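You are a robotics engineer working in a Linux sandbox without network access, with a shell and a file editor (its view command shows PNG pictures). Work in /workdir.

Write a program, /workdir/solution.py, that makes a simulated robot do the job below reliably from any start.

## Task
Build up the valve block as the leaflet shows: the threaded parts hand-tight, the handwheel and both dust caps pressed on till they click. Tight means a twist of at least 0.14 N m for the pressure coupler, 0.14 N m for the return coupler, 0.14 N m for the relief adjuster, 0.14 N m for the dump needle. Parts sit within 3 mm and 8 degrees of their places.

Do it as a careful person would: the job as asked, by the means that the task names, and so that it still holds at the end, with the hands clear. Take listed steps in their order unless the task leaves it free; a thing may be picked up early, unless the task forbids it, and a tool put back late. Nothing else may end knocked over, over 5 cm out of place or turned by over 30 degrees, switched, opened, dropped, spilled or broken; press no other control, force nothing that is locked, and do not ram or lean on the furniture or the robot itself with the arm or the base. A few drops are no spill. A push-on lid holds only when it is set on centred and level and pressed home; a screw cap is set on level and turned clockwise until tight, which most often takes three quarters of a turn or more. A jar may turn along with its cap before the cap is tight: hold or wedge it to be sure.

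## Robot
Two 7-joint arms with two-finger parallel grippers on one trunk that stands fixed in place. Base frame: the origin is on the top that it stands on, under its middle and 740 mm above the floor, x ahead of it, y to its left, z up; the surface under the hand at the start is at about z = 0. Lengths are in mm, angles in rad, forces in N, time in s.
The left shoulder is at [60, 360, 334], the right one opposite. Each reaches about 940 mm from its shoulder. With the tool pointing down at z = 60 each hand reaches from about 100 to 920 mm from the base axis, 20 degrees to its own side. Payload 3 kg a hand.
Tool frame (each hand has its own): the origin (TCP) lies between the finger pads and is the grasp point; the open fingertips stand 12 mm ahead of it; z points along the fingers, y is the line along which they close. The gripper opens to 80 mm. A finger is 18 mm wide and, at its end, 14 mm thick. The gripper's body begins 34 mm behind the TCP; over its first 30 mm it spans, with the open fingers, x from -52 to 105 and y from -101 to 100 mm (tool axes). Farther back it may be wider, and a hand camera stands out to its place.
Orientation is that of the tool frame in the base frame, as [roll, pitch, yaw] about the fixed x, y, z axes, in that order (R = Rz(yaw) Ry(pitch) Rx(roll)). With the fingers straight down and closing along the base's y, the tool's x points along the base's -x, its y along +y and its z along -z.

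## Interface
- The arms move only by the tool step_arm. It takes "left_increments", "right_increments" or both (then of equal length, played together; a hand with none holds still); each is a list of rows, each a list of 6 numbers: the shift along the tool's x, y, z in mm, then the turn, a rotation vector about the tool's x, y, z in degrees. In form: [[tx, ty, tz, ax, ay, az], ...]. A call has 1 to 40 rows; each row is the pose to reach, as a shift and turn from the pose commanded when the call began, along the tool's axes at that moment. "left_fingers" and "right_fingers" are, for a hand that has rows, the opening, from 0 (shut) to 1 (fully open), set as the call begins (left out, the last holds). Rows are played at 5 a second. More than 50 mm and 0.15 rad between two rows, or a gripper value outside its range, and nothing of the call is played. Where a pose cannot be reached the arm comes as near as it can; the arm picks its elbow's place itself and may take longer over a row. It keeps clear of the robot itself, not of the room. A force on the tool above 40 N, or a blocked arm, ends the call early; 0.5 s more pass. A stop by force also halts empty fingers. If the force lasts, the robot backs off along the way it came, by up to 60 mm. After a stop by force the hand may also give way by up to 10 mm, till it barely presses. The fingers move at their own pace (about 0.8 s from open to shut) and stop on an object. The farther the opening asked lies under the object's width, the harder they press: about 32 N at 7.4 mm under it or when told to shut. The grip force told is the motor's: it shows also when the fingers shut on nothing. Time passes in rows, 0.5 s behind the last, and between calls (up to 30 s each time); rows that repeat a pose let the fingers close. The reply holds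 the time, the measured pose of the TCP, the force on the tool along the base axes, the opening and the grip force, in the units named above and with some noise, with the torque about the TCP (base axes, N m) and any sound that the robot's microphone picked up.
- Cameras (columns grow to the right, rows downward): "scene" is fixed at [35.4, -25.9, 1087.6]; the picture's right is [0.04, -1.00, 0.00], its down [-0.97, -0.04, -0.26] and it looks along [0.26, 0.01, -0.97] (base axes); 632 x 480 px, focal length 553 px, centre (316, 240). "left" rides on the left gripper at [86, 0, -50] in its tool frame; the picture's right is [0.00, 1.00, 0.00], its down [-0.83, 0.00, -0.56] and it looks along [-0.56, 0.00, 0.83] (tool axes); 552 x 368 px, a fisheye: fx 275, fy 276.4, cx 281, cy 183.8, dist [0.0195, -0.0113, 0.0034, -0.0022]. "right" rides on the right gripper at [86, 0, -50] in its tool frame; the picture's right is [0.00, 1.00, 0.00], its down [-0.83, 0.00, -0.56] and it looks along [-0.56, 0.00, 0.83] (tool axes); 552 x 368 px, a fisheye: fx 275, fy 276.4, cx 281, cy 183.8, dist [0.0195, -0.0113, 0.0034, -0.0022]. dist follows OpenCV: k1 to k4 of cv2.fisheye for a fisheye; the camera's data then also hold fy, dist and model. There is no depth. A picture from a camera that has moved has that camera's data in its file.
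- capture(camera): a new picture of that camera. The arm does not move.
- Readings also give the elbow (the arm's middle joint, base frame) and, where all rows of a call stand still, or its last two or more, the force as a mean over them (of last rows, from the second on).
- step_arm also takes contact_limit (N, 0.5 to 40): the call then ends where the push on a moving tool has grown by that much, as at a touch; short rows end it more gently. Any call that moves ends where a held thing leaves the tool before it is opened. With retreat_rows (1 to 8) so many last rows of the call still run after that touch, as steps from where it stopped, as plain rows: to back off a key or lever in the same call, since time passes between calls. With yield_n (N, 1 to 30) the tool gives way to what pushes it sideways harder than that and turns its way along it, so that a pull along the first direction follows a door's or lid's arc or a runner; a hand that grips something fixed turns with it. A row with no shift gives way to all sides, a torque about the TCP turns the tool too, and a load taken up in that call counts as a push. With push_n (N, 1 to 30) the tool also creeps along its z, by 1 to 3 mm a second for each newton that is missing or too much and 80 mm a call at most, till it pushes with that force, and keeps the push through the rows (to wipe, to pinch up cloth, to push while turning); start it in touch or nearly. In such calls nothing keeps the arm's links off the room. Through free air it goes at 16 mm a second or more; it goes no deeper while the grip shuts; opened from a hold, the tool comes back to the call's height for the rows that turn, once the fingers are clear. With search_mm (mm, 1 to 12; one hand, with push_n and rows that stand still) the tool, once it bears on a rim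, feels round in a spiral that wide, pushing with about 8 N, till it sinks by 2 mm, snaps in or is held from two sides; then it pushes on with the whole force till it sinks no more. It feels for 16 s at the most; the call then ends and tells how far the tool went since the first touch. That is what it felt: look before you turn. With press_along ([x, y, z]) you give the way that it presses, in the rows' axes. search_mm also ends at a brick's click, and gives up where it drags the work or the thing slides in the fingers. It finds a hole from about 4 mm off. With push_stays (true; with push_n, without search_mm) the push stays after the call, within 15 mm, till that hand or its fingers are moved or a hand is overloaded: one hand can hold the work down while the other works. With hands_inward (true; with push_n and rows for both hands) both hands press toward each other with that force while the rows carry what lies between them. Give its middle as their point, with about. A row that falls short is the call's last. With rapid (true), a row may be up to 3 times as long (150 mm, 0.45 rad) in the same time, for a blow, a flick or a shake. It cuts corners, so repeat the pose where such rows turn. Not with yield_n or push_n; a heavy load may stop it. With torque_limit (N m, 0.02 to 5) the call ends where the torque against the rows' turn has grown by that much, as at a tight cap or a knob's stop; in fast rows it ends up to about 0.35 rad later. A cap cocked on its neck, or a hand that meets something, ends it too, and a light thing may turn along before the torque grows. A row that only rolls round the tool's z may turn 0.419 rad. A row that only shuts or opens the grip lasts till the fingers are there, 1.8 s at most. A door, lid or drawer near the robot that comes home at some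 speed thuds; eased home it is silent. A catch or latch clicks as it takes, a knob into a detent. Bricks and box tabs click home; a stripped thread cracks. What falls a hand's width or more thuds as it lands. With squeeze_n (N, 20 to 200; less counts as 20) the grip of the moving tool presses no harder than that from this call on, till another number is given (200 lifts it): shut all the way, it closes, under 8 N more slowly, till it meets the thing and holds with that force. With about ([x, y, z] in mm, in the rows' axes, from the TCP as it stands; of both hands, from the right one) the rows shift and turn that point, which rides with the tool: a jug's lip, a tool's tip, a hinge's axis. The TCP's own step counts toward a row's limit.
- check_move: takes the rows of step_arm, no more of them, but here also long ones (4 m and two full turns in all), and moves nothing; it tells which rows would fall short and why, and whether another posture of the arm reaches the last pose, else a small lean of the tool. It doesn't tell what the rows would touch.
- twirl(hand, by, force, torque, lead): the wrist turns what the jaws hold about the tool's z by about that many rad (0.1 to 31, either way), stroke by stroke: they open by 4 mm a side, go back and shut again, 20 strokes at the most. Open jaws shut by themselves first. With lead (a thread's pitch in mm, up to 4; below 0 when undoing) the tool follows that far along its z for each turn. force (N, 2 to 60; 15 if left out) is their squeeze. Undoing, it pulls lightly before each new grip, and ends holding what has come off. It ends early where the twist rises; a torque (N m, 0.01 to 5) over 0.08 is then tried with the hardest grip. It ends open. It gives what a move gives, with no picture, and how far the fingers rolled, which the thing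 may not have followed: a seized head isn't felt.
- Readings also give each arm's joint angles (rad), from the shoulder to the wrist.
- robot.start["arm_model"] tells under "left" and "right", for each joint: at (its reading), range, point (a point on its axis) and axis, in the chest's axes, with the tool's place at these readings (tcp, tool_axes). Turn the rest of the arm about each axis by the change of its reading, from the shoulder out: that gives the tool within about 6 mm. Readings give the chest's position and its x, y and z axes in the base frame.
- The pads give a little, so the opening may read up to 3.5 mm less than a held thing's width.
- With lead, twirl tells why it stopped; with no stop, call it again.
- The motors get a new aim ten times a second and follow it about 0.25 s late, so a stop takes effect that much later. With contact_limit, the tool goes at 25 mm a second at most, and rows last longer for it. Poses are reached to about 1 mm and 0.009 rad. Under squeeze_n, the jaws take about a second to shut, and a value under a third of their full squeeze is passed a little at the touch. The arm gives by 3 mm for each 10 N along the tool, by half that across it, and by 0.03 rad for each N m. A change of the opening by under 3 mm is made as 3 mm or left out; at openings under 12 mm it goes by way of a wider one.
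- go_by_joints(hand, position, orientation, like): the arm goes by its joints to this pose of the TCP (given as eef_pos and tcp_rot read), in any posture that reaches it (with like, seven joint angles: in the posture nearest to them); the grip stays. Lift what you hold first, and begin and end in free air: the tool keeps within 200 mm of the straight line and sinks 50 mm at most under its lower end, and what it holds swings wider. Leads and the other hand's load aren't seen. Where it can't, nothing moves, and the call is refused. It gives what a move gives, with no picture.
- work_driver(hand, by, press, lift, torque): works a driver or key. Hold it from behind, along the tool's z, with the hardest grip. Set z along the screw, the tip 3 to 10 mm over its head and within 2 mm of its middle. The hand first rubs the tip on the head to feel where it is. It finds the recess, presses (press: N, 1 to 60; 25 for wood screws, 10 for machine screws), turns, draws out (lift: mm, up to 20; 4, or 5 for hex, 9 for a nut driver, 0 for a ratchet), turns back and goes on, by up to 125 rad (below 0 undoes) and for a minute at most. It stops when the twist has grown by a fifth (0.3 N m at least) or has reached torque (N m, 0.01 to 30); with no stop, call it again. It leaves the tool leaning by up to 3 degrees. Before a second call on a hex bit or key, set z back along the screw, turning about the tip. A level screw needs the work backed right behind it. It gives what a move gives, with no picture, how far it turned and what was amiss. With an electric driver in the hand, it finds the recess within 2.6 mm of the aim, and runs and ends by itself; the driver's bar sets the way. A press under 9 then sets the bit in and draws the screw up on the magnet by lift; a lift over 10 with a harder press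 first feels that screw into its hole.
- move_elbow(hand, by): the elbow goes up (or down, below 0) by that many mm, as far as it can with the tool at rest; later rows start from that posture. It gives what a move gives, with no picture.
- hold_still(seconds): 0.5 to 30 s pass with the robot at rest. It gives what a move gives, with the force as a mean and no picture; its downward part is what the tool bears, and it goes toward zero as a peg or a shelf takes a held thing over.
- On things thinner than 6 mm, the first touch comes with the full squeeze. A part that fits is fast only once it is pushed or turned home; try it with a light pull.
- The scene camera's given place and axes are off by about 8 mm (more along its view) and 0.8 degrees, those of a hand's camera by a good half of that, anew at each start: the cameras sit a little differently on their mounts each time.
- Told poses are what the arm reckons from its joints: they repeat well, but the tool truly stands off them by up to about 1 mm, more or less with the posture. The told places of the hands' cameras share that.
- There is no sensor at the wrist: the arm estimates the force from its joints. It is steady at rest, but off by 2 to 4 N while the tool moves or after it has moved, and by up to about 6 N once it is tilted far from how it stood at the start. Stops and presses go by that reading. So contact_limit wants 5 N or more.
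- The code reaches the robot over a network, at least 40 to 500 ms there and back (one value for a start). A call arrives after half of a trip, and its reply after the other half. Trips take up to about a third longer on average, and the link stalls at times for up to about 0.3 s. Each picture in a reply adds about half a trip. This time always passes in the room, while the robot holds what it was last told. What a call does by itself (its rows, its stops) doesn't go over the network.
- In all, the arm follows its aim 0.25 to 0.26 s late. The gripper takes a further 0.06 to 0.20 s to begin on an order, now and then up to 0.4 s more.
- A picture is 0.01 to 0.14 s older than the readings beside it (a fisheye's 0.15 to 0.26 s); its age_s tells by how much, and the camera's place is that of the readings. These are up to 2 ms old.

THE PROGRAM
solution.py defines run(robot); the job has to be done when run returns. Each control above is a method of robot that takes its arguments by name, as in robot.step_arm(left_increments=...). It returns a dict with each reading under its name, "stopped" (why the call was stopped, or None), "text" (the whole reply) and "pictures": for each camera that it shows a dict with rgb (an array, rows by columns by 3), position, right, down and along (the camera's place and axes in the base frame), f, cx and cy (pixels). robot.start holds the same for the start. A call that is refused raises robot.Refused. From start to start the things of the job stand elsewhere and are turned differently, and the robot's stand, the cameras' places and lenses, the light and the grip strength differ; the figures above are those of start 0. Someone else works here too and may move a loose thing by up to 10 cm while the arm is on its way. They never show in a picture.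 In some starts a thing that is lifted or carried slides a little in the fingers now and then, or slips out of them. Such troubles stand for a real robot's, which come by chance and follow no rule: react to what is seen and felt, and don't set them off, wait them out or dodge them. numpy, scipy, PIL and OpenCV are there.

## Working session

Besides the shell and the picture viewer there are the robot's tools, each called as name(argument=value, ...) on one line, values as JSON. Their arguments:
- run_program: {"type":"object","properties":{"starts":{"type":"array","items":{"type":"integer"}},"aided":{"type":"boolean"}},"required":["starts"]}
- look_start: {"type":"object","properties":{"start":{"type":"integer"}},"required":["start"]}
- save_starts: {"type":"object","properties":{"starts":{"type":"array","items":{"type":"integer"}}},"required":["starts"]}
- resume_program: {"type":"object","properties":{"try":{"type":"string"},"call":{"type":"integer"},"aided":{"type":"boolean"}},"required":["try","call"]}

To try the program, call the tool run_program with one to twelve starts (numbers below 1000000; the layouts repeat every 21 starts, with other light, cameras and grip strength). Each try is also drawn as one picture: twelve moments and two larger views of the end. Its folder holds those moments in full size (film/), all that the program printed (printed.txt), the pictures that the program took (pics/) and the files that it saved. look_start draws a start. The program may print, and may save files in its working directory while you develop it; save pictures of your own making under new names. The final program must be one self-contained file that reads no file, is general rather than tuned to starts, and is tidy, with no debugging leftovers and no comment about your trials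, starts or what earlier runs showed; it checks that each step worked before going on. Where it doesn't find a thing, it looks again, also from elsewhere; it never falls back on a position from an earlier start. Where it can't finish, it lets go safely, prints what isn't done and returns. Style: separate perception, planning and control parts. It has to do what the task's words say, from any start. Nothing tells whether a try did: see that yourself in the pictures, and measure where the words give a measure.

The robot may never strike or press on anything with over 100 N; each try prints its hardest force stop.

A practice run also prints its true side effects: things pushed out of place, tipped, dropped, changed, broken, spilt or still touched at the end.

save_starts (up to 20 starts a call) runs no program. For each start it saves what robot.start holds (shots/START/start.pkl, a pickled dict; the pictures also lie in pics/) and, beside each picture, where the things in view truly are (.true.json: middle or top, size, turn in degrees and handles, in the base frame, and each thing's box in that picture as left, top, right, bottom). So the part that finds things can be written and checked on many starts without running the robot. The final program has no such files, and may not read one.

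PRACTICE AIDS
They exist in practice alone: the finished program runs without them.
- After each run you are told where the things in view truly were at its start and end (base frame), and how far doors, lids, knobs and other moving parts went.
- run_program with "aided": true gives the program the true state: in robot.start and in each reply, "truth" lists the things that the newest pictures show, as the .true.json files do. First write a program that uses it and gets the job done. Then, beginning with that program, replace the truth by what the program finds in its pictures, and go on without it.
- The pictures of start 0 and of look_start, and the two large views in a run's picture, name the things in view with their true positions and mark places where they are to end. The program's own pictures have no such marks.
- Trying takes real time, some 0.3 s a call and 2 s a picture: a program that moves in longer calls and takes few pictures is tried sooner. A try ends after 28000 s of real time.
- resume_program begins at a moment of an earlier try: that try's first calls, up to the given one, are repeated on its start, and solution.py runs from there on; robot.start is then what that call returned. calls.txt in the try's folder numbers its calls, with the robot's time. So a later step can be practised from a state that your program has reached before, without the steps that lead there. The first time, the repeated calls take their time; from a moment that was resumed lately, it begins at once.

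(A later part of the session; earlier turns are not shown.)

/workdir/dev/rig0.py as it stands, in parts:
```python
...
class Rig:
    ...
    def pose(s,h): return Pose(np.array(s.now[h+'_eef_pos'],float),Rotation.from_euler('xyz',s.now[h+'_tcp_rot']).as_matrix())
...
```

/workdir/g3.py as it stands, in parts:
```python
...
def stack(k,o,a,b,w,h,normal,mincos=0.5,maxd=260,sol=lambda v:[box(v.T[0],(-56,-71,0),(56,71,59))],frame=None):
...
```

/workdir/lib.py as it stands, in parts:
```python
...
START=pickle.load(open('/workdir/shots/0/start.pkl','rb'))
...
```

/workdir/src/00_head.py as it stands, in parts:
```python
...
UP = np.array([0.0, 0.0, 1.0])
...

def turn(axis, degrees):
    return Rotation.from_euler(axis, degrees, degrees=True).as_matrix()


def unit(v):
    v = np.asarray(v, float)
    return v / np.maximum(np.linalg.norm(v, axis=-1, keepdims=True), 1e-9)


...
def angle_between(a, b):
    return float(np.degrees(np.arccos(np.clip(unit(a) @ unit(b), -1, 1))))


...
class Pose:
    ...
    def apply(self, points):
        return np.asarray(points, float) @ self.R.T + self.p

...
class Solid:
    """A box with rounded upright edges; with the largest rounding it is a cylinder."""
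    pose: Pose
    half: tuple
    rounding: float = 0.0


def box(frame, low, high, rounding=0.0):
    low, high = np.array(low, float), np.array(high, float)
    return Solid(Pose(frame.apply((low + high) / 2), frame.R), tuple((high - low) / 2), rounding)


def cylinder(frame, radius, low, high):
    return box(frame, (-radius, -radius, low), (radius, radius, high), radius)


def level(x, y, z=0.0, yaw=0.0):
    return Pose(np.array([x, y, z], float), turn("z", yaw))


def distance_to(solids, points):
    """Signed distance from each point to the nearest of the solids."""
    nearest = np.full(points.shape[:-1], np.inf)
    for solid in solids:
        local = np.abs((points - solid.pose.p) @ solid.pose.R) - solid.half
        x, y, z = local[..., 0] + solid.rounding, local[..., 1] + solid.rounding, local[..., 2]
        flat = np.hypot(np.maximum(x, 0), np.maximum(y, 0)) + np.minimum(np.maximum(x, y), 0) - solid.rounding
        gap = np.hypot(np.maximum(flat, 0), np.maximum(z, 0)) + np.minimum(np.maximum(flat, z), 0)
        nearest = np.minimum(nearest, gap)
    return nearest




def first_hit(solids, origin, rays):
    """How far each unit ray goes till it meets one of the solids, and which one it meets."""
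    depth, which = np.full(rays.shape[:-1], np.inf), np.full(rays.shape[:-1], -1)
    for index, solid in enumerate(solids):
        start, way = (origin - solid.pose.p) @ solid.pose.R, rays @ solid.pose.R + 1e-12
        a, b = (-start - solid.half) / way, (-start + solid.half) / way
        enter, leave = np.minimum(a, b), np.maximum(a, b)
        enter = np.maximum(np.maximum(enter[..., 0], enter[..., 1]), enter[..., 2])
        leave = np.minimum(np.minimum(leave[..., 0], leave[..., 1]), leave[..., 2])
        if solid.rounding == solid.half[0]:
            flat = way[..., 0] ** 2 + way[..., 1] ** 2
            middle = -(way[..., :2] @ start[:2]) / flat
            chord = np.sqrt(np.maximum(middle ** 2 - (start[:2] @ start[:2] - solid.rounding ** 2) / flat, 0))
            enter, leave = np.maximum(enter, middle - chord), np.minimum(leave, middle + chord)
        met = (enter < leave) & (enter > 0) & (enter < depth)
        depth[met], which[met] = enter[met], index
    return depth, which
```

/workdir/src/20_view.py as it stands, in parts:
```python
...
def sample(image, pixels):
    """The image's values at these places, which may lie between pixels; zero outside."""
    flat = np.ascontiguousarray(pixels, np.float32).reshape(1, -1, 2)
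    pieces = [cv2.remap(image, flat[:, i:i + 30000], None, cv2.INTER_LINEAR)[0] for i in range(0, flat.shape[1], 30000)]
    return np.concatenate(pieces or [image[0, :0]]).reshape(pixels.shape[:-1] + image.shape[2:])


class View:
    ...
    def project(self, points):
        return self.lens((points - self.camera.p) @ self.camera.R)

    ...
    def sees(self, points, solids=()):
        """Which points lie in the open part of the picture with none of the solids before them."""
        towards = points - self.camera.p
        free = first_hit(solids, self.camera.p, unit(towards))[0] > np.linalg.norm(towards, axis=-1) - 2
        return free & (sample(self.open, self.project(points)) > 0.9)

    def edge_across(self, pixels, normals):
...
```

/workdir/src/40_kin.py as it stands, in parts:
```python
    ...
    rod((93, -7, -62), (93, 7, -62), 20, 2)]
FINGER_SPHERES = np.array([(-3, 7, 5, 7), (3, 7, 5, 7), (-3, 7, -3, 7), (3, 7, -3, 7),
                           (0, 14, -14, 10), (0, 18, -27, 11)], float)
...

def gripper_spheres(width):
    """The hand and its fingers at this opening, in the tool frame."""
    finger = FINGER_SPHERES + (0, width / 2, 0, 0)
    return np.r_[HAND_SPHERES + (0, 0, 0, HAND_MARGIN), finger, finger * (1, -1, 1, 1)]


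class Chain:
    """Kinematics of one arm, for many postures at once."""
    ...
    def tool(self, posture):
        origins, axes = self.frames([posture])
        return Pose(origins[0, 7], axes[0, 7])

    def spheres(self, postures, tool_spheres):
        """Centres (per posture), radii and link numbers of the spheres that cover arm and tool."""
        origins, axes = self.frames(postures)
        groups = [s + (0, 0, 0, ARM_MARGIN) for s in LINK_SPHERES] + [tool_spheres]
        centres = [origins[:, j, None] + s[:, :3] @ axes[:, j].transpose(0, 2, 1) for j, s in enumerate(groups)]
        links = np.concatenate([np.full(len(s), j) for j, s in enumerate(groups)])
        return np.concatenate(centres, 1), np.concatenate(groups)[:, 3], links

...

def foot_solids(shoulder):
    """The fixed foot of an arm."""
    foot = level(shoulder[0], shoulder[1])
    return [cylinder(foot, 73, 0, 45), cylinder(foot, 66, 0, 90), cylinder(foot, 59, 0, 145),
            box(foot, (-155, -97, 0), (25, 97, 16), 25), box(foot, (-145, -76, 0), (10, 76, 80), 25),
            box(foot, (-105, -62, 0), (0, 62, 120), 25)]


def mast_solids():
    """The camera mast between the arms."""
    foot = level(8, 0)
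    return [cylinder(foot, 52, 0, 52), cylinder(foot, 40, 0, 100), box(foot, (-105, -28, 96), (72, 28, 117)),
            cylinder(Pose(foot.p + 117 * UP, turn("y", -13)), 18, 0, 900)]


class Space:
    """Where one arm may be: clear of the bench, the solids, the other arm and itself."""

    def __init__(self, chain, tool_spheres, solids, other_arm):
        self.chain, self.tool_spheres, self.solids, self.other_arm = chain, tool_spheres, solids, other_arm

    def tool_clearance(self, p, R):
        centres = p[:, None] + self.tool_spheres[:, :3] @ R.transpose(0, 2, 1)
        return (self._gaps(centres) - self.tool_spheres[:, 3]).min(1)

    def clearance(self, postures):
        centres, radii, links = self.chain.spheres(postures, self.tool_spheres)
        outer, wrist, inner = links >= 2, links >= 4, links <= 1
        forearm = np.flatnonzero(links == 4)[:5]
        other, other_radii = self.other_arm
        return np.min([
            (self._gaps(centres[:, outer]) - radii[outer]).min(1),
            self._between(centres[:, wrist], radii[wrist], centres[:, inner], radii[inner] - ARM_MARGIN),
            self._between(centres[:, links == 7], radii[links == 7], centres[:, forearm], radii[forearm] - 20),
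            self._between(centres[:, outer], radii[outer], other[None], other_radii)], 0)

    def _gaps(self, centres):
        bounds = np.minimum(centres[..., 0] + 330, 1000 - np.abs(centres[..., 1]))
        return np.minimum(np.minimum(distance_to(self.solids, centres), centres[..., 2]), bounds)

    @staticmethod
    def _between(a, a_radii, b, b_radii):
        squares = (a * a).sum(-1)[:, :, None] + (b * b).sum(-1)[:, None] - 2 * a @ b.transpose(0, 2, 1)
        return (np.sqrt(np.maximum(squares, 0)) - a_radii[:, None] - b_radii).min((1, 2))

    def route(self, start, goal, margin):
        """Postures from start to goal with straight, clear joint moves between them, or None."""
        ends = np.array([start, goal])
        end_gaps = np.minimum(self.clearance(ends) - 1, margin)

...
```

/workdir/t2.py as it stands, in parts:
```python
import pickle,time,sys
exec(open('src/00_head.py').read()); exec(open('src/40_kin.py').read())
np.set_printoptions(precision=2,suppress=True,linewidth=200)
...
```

View /workdir/v/a.png

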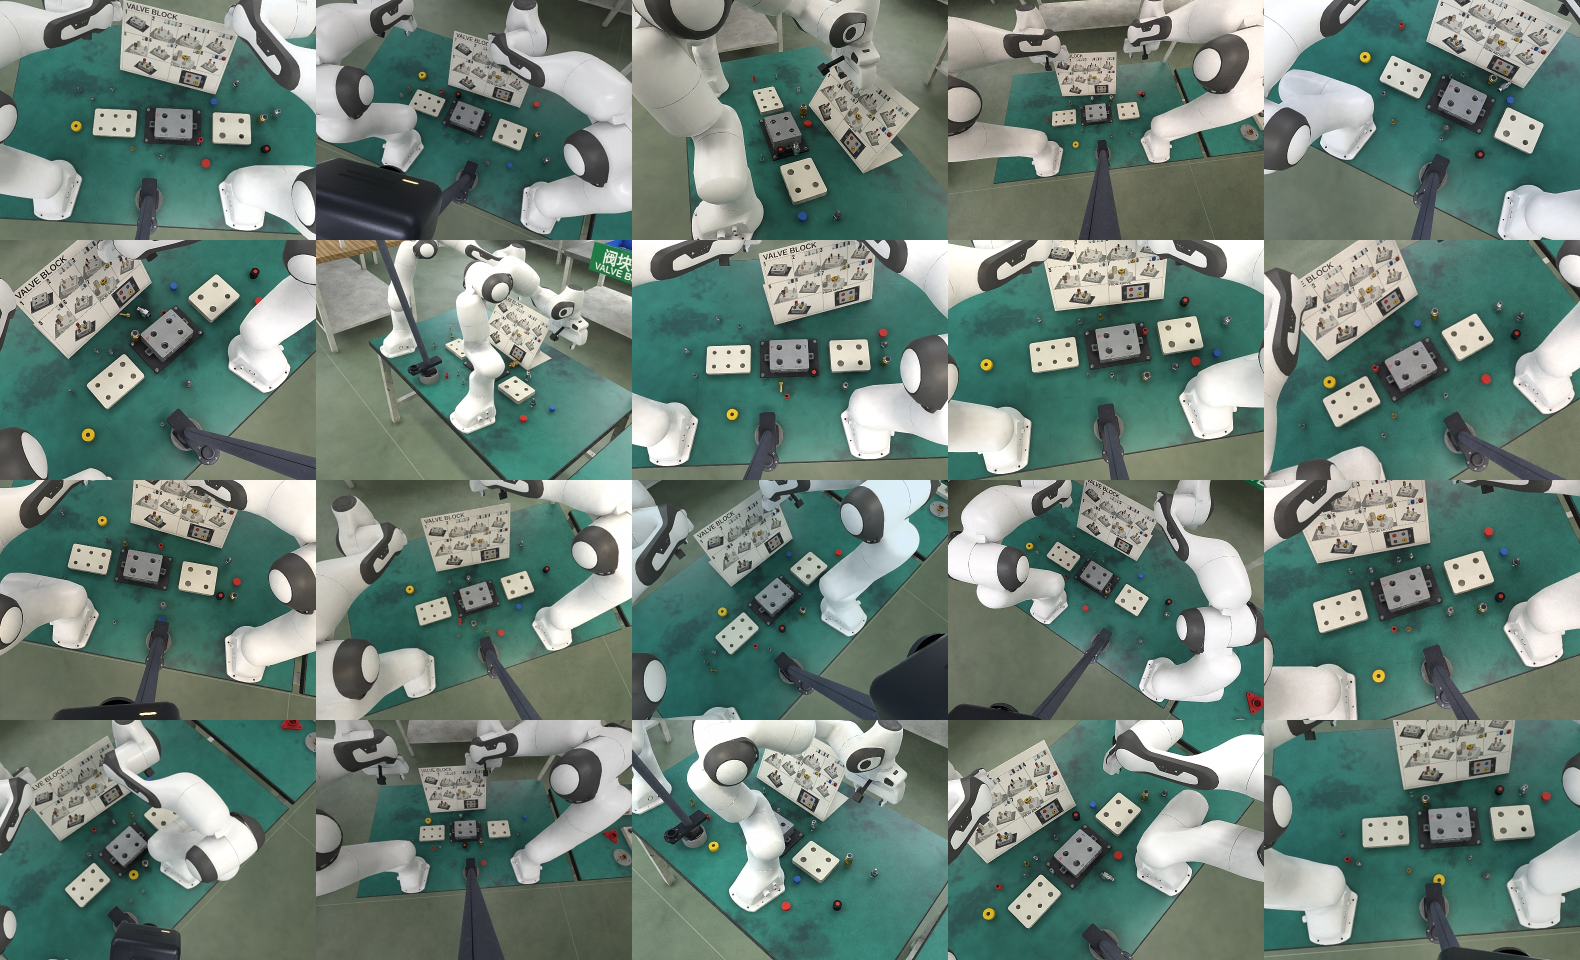

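```bash
cd /workdir; python - <<'E'
s=open('src/00_head.py').read()
s=s.replace('''    return nearest




def first_hit''','''    return nearest


def first_hit''')
s=s.replace('''            middle = -(way[..., :2] @ start[:2]) / flat
            chord = np.sqrt(np.maximum(middle ** 2 - (start[:2] @ start[:2] - solid.rounding ** 2) / flat, 0))
''','''            middle = -(way[..., 0] * start[..., 0] + way[..., 1] * start[..., 1]) / flat
            outside = start[..., 0] ** 2 + start[..., 1] ** 2 - solid.rounding ** 2
            chord = np.sqrt(np.maximum(middle ** 2 - outside / flat, 0))
''')
s=s.replace('''def turn(axis, degrees):
    return Rotation.from_euler(axis, degrees, degrees=True).as_matrix()
''','''def turn(axis, degrees):
    """The rotation about x, y or z by this angle, or the rotations by these angles."""
    return Rotation.from_rotvec(np.multiply.outer(np.radians(degrees), np.eye(3)["xyz".index(axis)])).as_matrix()
''')
s+='''

def in_sight(solids, eye, points):
    """Which points have none of the solids between them and the eye."""
    towards = points - eye
    return first_hit(solids, eye, unit(towards))[0] > np.linalg.norm(towards, axis=-1) - 1.5


def grid(*axes):
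    """All combinations of the values along each axis, one to a row."""
    return np.stack(np.meshgrid(*axes, indexing="ij"), -1).reshape(-1, len(axes)).astype(float)
'''
open('src/00_head.py','w').write(s)
s=open('src/20_view.py').read()
s=s.replace('''        towards = points - self.camera.p
        free = first_hit(solids, self.camera.p, unit(towards))[0] > np.linalg.norm(towards, axis=-1) - 2
        return free & (sample(self.open, self.project(points)) > 0.9)
''','''        return in_sight(solids, self.camera.p, points) & (sample(self.open, self.project(points)) > 0.9)
''')
open('src/20_view.py','w').write(s)
E
cat > src/10_parts.py <<'E'


# ======================================================================================
# The catalogue: parts, fixtures and the leaflet's steps
# ======================================================================================

@dataclass(frozen=True, eq=False)
class Kind:
    """A sort of part: a stack of round bands from its foot up, each as (top, radius, finish)."""
    name: str
    bands: tuple
    grip: float                              # the height at which the fingers take it best
    hexagon: int = -1                        # the band that is six-sided; its radius is to the flats
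    lean: float = 0.0                        # when it lies, its top end sinks by this angle
    top_spot: tuple = None                   # radius and finish of a disc on its top face
    foot_spot: tuple = None

    @property
    def height(self):
        return self.bands[-1][0]

    @property
    def radius(self):
        return max(radius for _, _, radius in self.sections())

    def sections(self):
        """Bottom, top and outermost radius of each band."""
        bottoms = [0] + [band[0] for band in self.bands]
        return [(bottom, top, radius / np.cos(np.pi / 6) if index == self.hexagon else radius)
                for index, (bottom, (top, radius, _)) in enumerate(zip(bottoms, self.bands))]

    def radius_at(self, heights):
        tops, radii = np.array([band[:2] for band in self.bands]).T
        return radii[np.minimum(np.searchsorted(tops, heights), len(tops) - 1)]


CHECK_POPPET = Kind("check poppet", ((2, 5, "mirror"), (12, 7, "mirror"), (42, 3.5, "steel")), 36, lean=7)
RELIEF_POPPET = Kind("relief poppet", ((2, 6, "brass"), (12, 8.5, "brass"), (42, 4.5, "brass")), 36, lean=8)
CHECK_SPRING = Kind("check spring", ((32, 6.8, "coil"),), 26)
RELIEF_SPRING = Kind("relief spring", ((32, 8.3, "red coil"),), 26)
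PRESSURE_COUPLER = Kind("pressure coupler", ((9, 10, "brass"), (24, 13.5, "brass"), (32, 12, "brass"),
                                             (56, 15, "brass"), (66, 12, "steel")), 46, hexagon=1)
RETURN_COUPLER = Kind("return coupler", ((9, 10, "steel"), (24, 13.5, "mirror"), (37, 12, "mirror"),
                                         (56, 9, "mirror")), 39, hexagon=1, lean=7)
ADJUSTER = Kind("relief adjuster", ((9, 11.5, "black"), (38, 16, "black")), 34)
NEEDLE = Kind("dump needle", ((7, 2.5, "mirror"), (17, 9, "steel"), (32, 12, "mirror"), (44, 8, "mirror"),
                              (56, 5, "steel")), 35, hexagon=2)
WHEEL = Kind("dump handwheel", ((17, 20, "yellow"),), 15)
RED_CAP = Kind("pressure dust cap", ((18, 15.2, "red"),), 15)
BLUE_CAP = Kind("return dust cap", ((19, 12.5, "blue"), (23, 13.3, "blue")), 17)

PORTS = {"P": (28, 36, 10.4), "T": (28, -36, 10.4), "RELIEF": (-28, 36, 12), "DUMP": (-28, -36, 9.6)}


@dataclass(frozen=True)
class Step:
    """A part to be fitted: its foot is brought down to `entry`, and ends at the height `home`."""
    kind: Kind
    port: str
    fastening: str
    entry: float
    home: float

    def __str__(self):
        return f"{self.kind.name} at {self.port}"


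STEPS = (
    Step(CHECK_POPPET, "P", "none", 38, 30), Step(CHECK_POPPET, "T", "none", 38, 30),
    Step(RELIEF_POPPET, "RELIEF", "none", 38, 30),
    Step(CHECK_SPRING, "P", "none", 48, 42), Step(CHECK_SPRING, "T", "none", 48, 42),
    Step(RELIEF_SPRING, "RELIEF", "none", 48, 42),
    Step(PRESSURE_COUPLER, "P", "screw", 56, 50.5), Step(RETURN_COUPLER, "T", "screw", 56, 50.5),
    Step(ADJUSTER, "RELIEF", "screw", 56, 51), Step(NEEDLE, "DUMP", "screw", 47, 42),
    Step(WHEEL, "DUMP", "press", 88, 86),
    Step(RED_CAP, "P", "press", 106, 104), Step(BLUE_CAP, "T", "press", 90, 88),
)
KINDS = tuple(dict.fromkeys(step.kind for step in STEPS))
TIGHT = 0.25                                 # N m; safely over the 0.14 that the leaflet asks for
THREAD_PITCH = 1.5


@dataclass(frozen=True, eq=False)
class Fixture:
    """A box that stands on the bench, with holes (x, y, radius) in its top."""
    name: str
    size: tuple                              # half its length, half its width, its height
    corner: float
    holes: tuple


BLOCK = Fixture("valve block", (57.5, 72.5, 60), 6, tuple(PORTS.values()))
POPPET_BOARD = Fixture("poppet board", (55, 85, 20), 10,
                       tuple((x, y, r) for x in (28, -28) for y, r in ((55, 7.7), (0, 7.7), (-55, 9.2))))
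COUPLER_BOARD = Fixture("coupler board", (62, 75, 24), 10,
                        ((32, 38, 10.7), (32, -38, 10.7), (-32, 38, 12.2), (-32, -38, 9.7)))
FIXTURES = (BLOCK, POPPET_BOARD, COUPLER_BOARD)
LEAFLET_WIDTH, LEAFLET_HEIGHT, LEAFLET_LEAN = 420, 297, 27
WORK_AREA = ((-20, 620), (-740, 740))        # the part of the bench that the hands can serve
LOOSE_HEIGHT = 78                            # no loose part stands taller than this


@dataclass(eq=False)
class Item:
    """A part as it was seen: the pose of its foot, with z along the part."""
    kind: Kind
    pose: Pose
    match: float = 1.0

    @property
    def centre(self):
        return self.pose.apply((0, 0, self.kind.height / 2))

    @property
    def tilt(self):
        return angle_between(self.pose.z, UP)

    def solids(self):
        return [cylinder(self.pose, radius, bottom, top) for bottom, top, radius in self.kind.sections()]

    def hull(self):
        return cylinder(self.pose, self.kind.radius, 0, self.kind.height)


@dataclass
class Bench:
    """What is known of the things on the bench."""
    places: dict = field(default_factory=dict)
    leaflet: Pose = None                     # the middle of its lower edge, x pointing behind it
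    loose: list = field(default_factory=list)
    fitted: list = field(default_factory=list)

    def seat(self, step, height):
        return self.places[BLOCK] @ level(*PORTS[step.port][:2], height)

    def bodies(self):
        """The block, the boards and the block's base plate."""
        solids = [box(pose, (-f.size[0], -f.size[1], 0), f.size, f.corner) for f, pose in self.places.items()]
        return solids + [box(self.places[BLOCK], (-72.5, -112.5, 0), (72.5, 112.5, 10))]

    def hardware(self):
        """The clamps and bolts that hold the block."""
        block = self.places[BLOCK]
        return ([box(block, (-14, -94, 10), (14, 94, 37))]
                + [cylinder(block @ level(x, y), 8, 10, 17) for x, y in grid((-63.5, 63.5), (-103.5, 103.5))])

    def stand(self, margin=0.0):
        """The leaflet and its stand."""
        face, side = Pose(self.leaflet.p, self.leaflet.R @ turn("y", LEAFLET_LEAN)), LEAFLET_WIDTH / 2 + margin
        return [box(face, (-margin, -side, -20), (60, side, LEAFLET_HEIGHT + margin)),
                box(self.leaflet, (60, -side, 0), (195 + margin, side, 120))]

    def obstacles(self, without=None):
        if self.leaflet is None:
            return [box(level(0, 0), (-500, -1500, 0), (1500, 1500, LEAFLET_HEIGHT))]
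        return (self.bodies() + self.hardware() + self.stand(8)
                + [item.hull() for item in self.loose if item is not without]
                + [solid for item in self.fitted if item is not without for solid in item.solids()
                   if solid.pose.p[2] + solid.half[2] > BLOCK.size[2]])

    def floor(self, points):
        """The height of what a part would stand on at these places."""
        above = np.c_[points[:, :2], np.full(len(points), 100.0)]
        return 100 - np.minimum(first_hit(self.bodies(), above, np.tile(-UP, (len(points), 1)))[0], 100)
E
python - <<'E'
s=open('/workdir/src/40_kin.py').read()
a=s.index('FINGER_SPHERES'); b=s.index('def gripper_spheres')
s=s[:a]+'''FINGER_SPHERES = np.r_[grid((-5, 0, 5), (4, 10), (8, 2), (4,)), grid((-3, 3), (7,), (-5,), (7,)),
                       [(0, 14, -14, 10), (0, 18, -27, 11)]]
PAD_X, PAD_Z = (-8.5, 8.5), (-5.0, 11.0)     # where the pads bear, in the tool frame
CAMERA = Pose(np.array([86.0, 0.0, -50.0]), turn("y", -34) @ turn("z", 90))
ARM_MARGIN, HAND_MARGIN = 8.0, 3.0
OWN_BODY_MARGIN = 22.0                       # the arms refuse to come much nearer to the robot itself


'''+s[b:]
a=s.index('def foot_solids'); 
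s=s[:a]+'''def foot_solids(shoulder):
    """The fixed foot of an arm."""
    foot = level(shoulder[0], shoulder[1])
    return [cylinder(foot, 73, 0, 45), cylinder(foot, 66, 0, 90), cylinder(foot, 59, 0, 145),
            box(foot, (-155, -97, 0), (25, 97, 16), 25), box(foot, (-145, -76, 0), (10, 76, 80), 25),
            box(foot, (-105, -62, 0), (0, 62, 120), 25)]


def mast_solids():
    """The camera mast between the arms."""
    foot = level(8, 0)
    return [cylinder(foot, 52, 0, 52), cylinder(foot, 40, 0, 100), box(foot, (-105, -28, 96), (72, 28, 117)),
            cylinder(Pose(foot.p + 117 * UP, turn("y", -13)), 18, 0, 900)]


class Space:
    """Where one arm may be: clear of the bench, the solids, the other arm and itself."""

    def __init__(self, chain, tool_spheres, solids, other_arm):
        self.chain, self.tool_spheres, self.solids, self.other_arm = chain, tool_spheres, solids, other_arm

    def tool_gaps(self, p, R):
        """How far each of the tool's spheres is from everything, for each of these tool poses."""
        return self._gaps(p[:, None] + self.tool_spheres[:, :3] @ R.transpose(0, 2, 1), self.tool_spheres[:, 3])

    def clearance(self, postures, tool=True):
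        """The smallest gap in each posture; without `tool`, its gaps to the solids are left out."""
        centres, radii, links = self.chain.spheres(postures, self.tool_spheres)
        outer, wrist, inner = links >= 2, links >= 4, links <= 1
        checked = outer & (tool | (links < 7))
        forearm = np.flatnonzero(links == 4)[:5]
        other, other_radii = self.other_arm
        return np.min([
            self._gaps(centres[:, checked], radii[checked]).min(1),
            self._between(centres[:, wrist], radii[wrist], centres[:, inner], radii[inner] + 12),
            self._between(centres[:, links == 7], radii[links == 7], centres[:, forearm], radii[forearm] - 20),
            self._between(centres[:, outer], radii[outer], other[None], other_radii + OWN_BODY_MARGIN)], 0)

    def _gaps(self, centres, radii):
        """Gaps of these spheres; those over 40 mm count as 40."""
        gaps = np.minimum(np.minimum(centres[..., 0] + 330, 1000 - np.abs(centres[..., 1])), centres[..., 2])
        gaps, flat = np.minimum(gaps - radii, 40).ravel(), centres.reshape(-1, 3)
        radii = np.broadcast_to(radii, centres.shape[:-1]).ravel()
        x, y, z = np.ascontiguousarray(flat.T)
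        for solid in self.solids:
            extent, middle = np.abs(solid.pose.R) @ solid.half + 40, solid.pose.p
            near = np.flatnonzero(np.abs(z - middle[2]) - radii < extent[2])
            near = near[(np.abs(x[near] - middle[0]) - radii[near] < extent[0])
                        & (np.abs(y[near] - middle[1]) - radii[near] < extent[1])]
            if len(near):
                gaps[near] = np.minimum(gaps[near], distance_to([solid], flat[near]) - radii[near])
        return gaps.reshape(centres.shape[:-1])

'''+s[s.index('    @staticmethod\n    def _between'):]
open('/workdir/src/40_kin.py','w').write('\n\n'+s.lstrip('\n'))
s=open('/workdir/src/00_head.py').read()
s=s.replace('''    rounding: float = 0.0

''','''    rounding: float = 0.0

    def grown(self, by):
        return Solid(self.pose, tuple(half + by for half in self.half), self.rounding + by)

''',1)
open('/workdir/src/00_head.py','w').write(s)
E
python -c "
from lib import *
print(CAMERA.R.T, turn('z',[10,20]).shape, gripper_spheres(20).shape)
c=Chain('left',START); print(c.tool([-1.0,-0.3,0,1.9,0,1.5,0]), c.low,c.high)"
```

```text
[[ 0.    1.    0.  ]
 [-0.83  0.   -0.56]
 [-0.56  0.    0.83]] (2, 3, 3) (68, 4)
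Pose(p=array([313.07, 753.78, 528.26]), R=array([[-0.54, -0.84,  0.02],
       [-0.84,  0.54,  0.03],
       [-0.04,  0.  , -1.  ]])) [-2.86 -1.73 -2.86  0.1  -2.86 -0.58 -3.65] [2.86 1.73 2.86 3.04 2.86 3.12 2.08]
```

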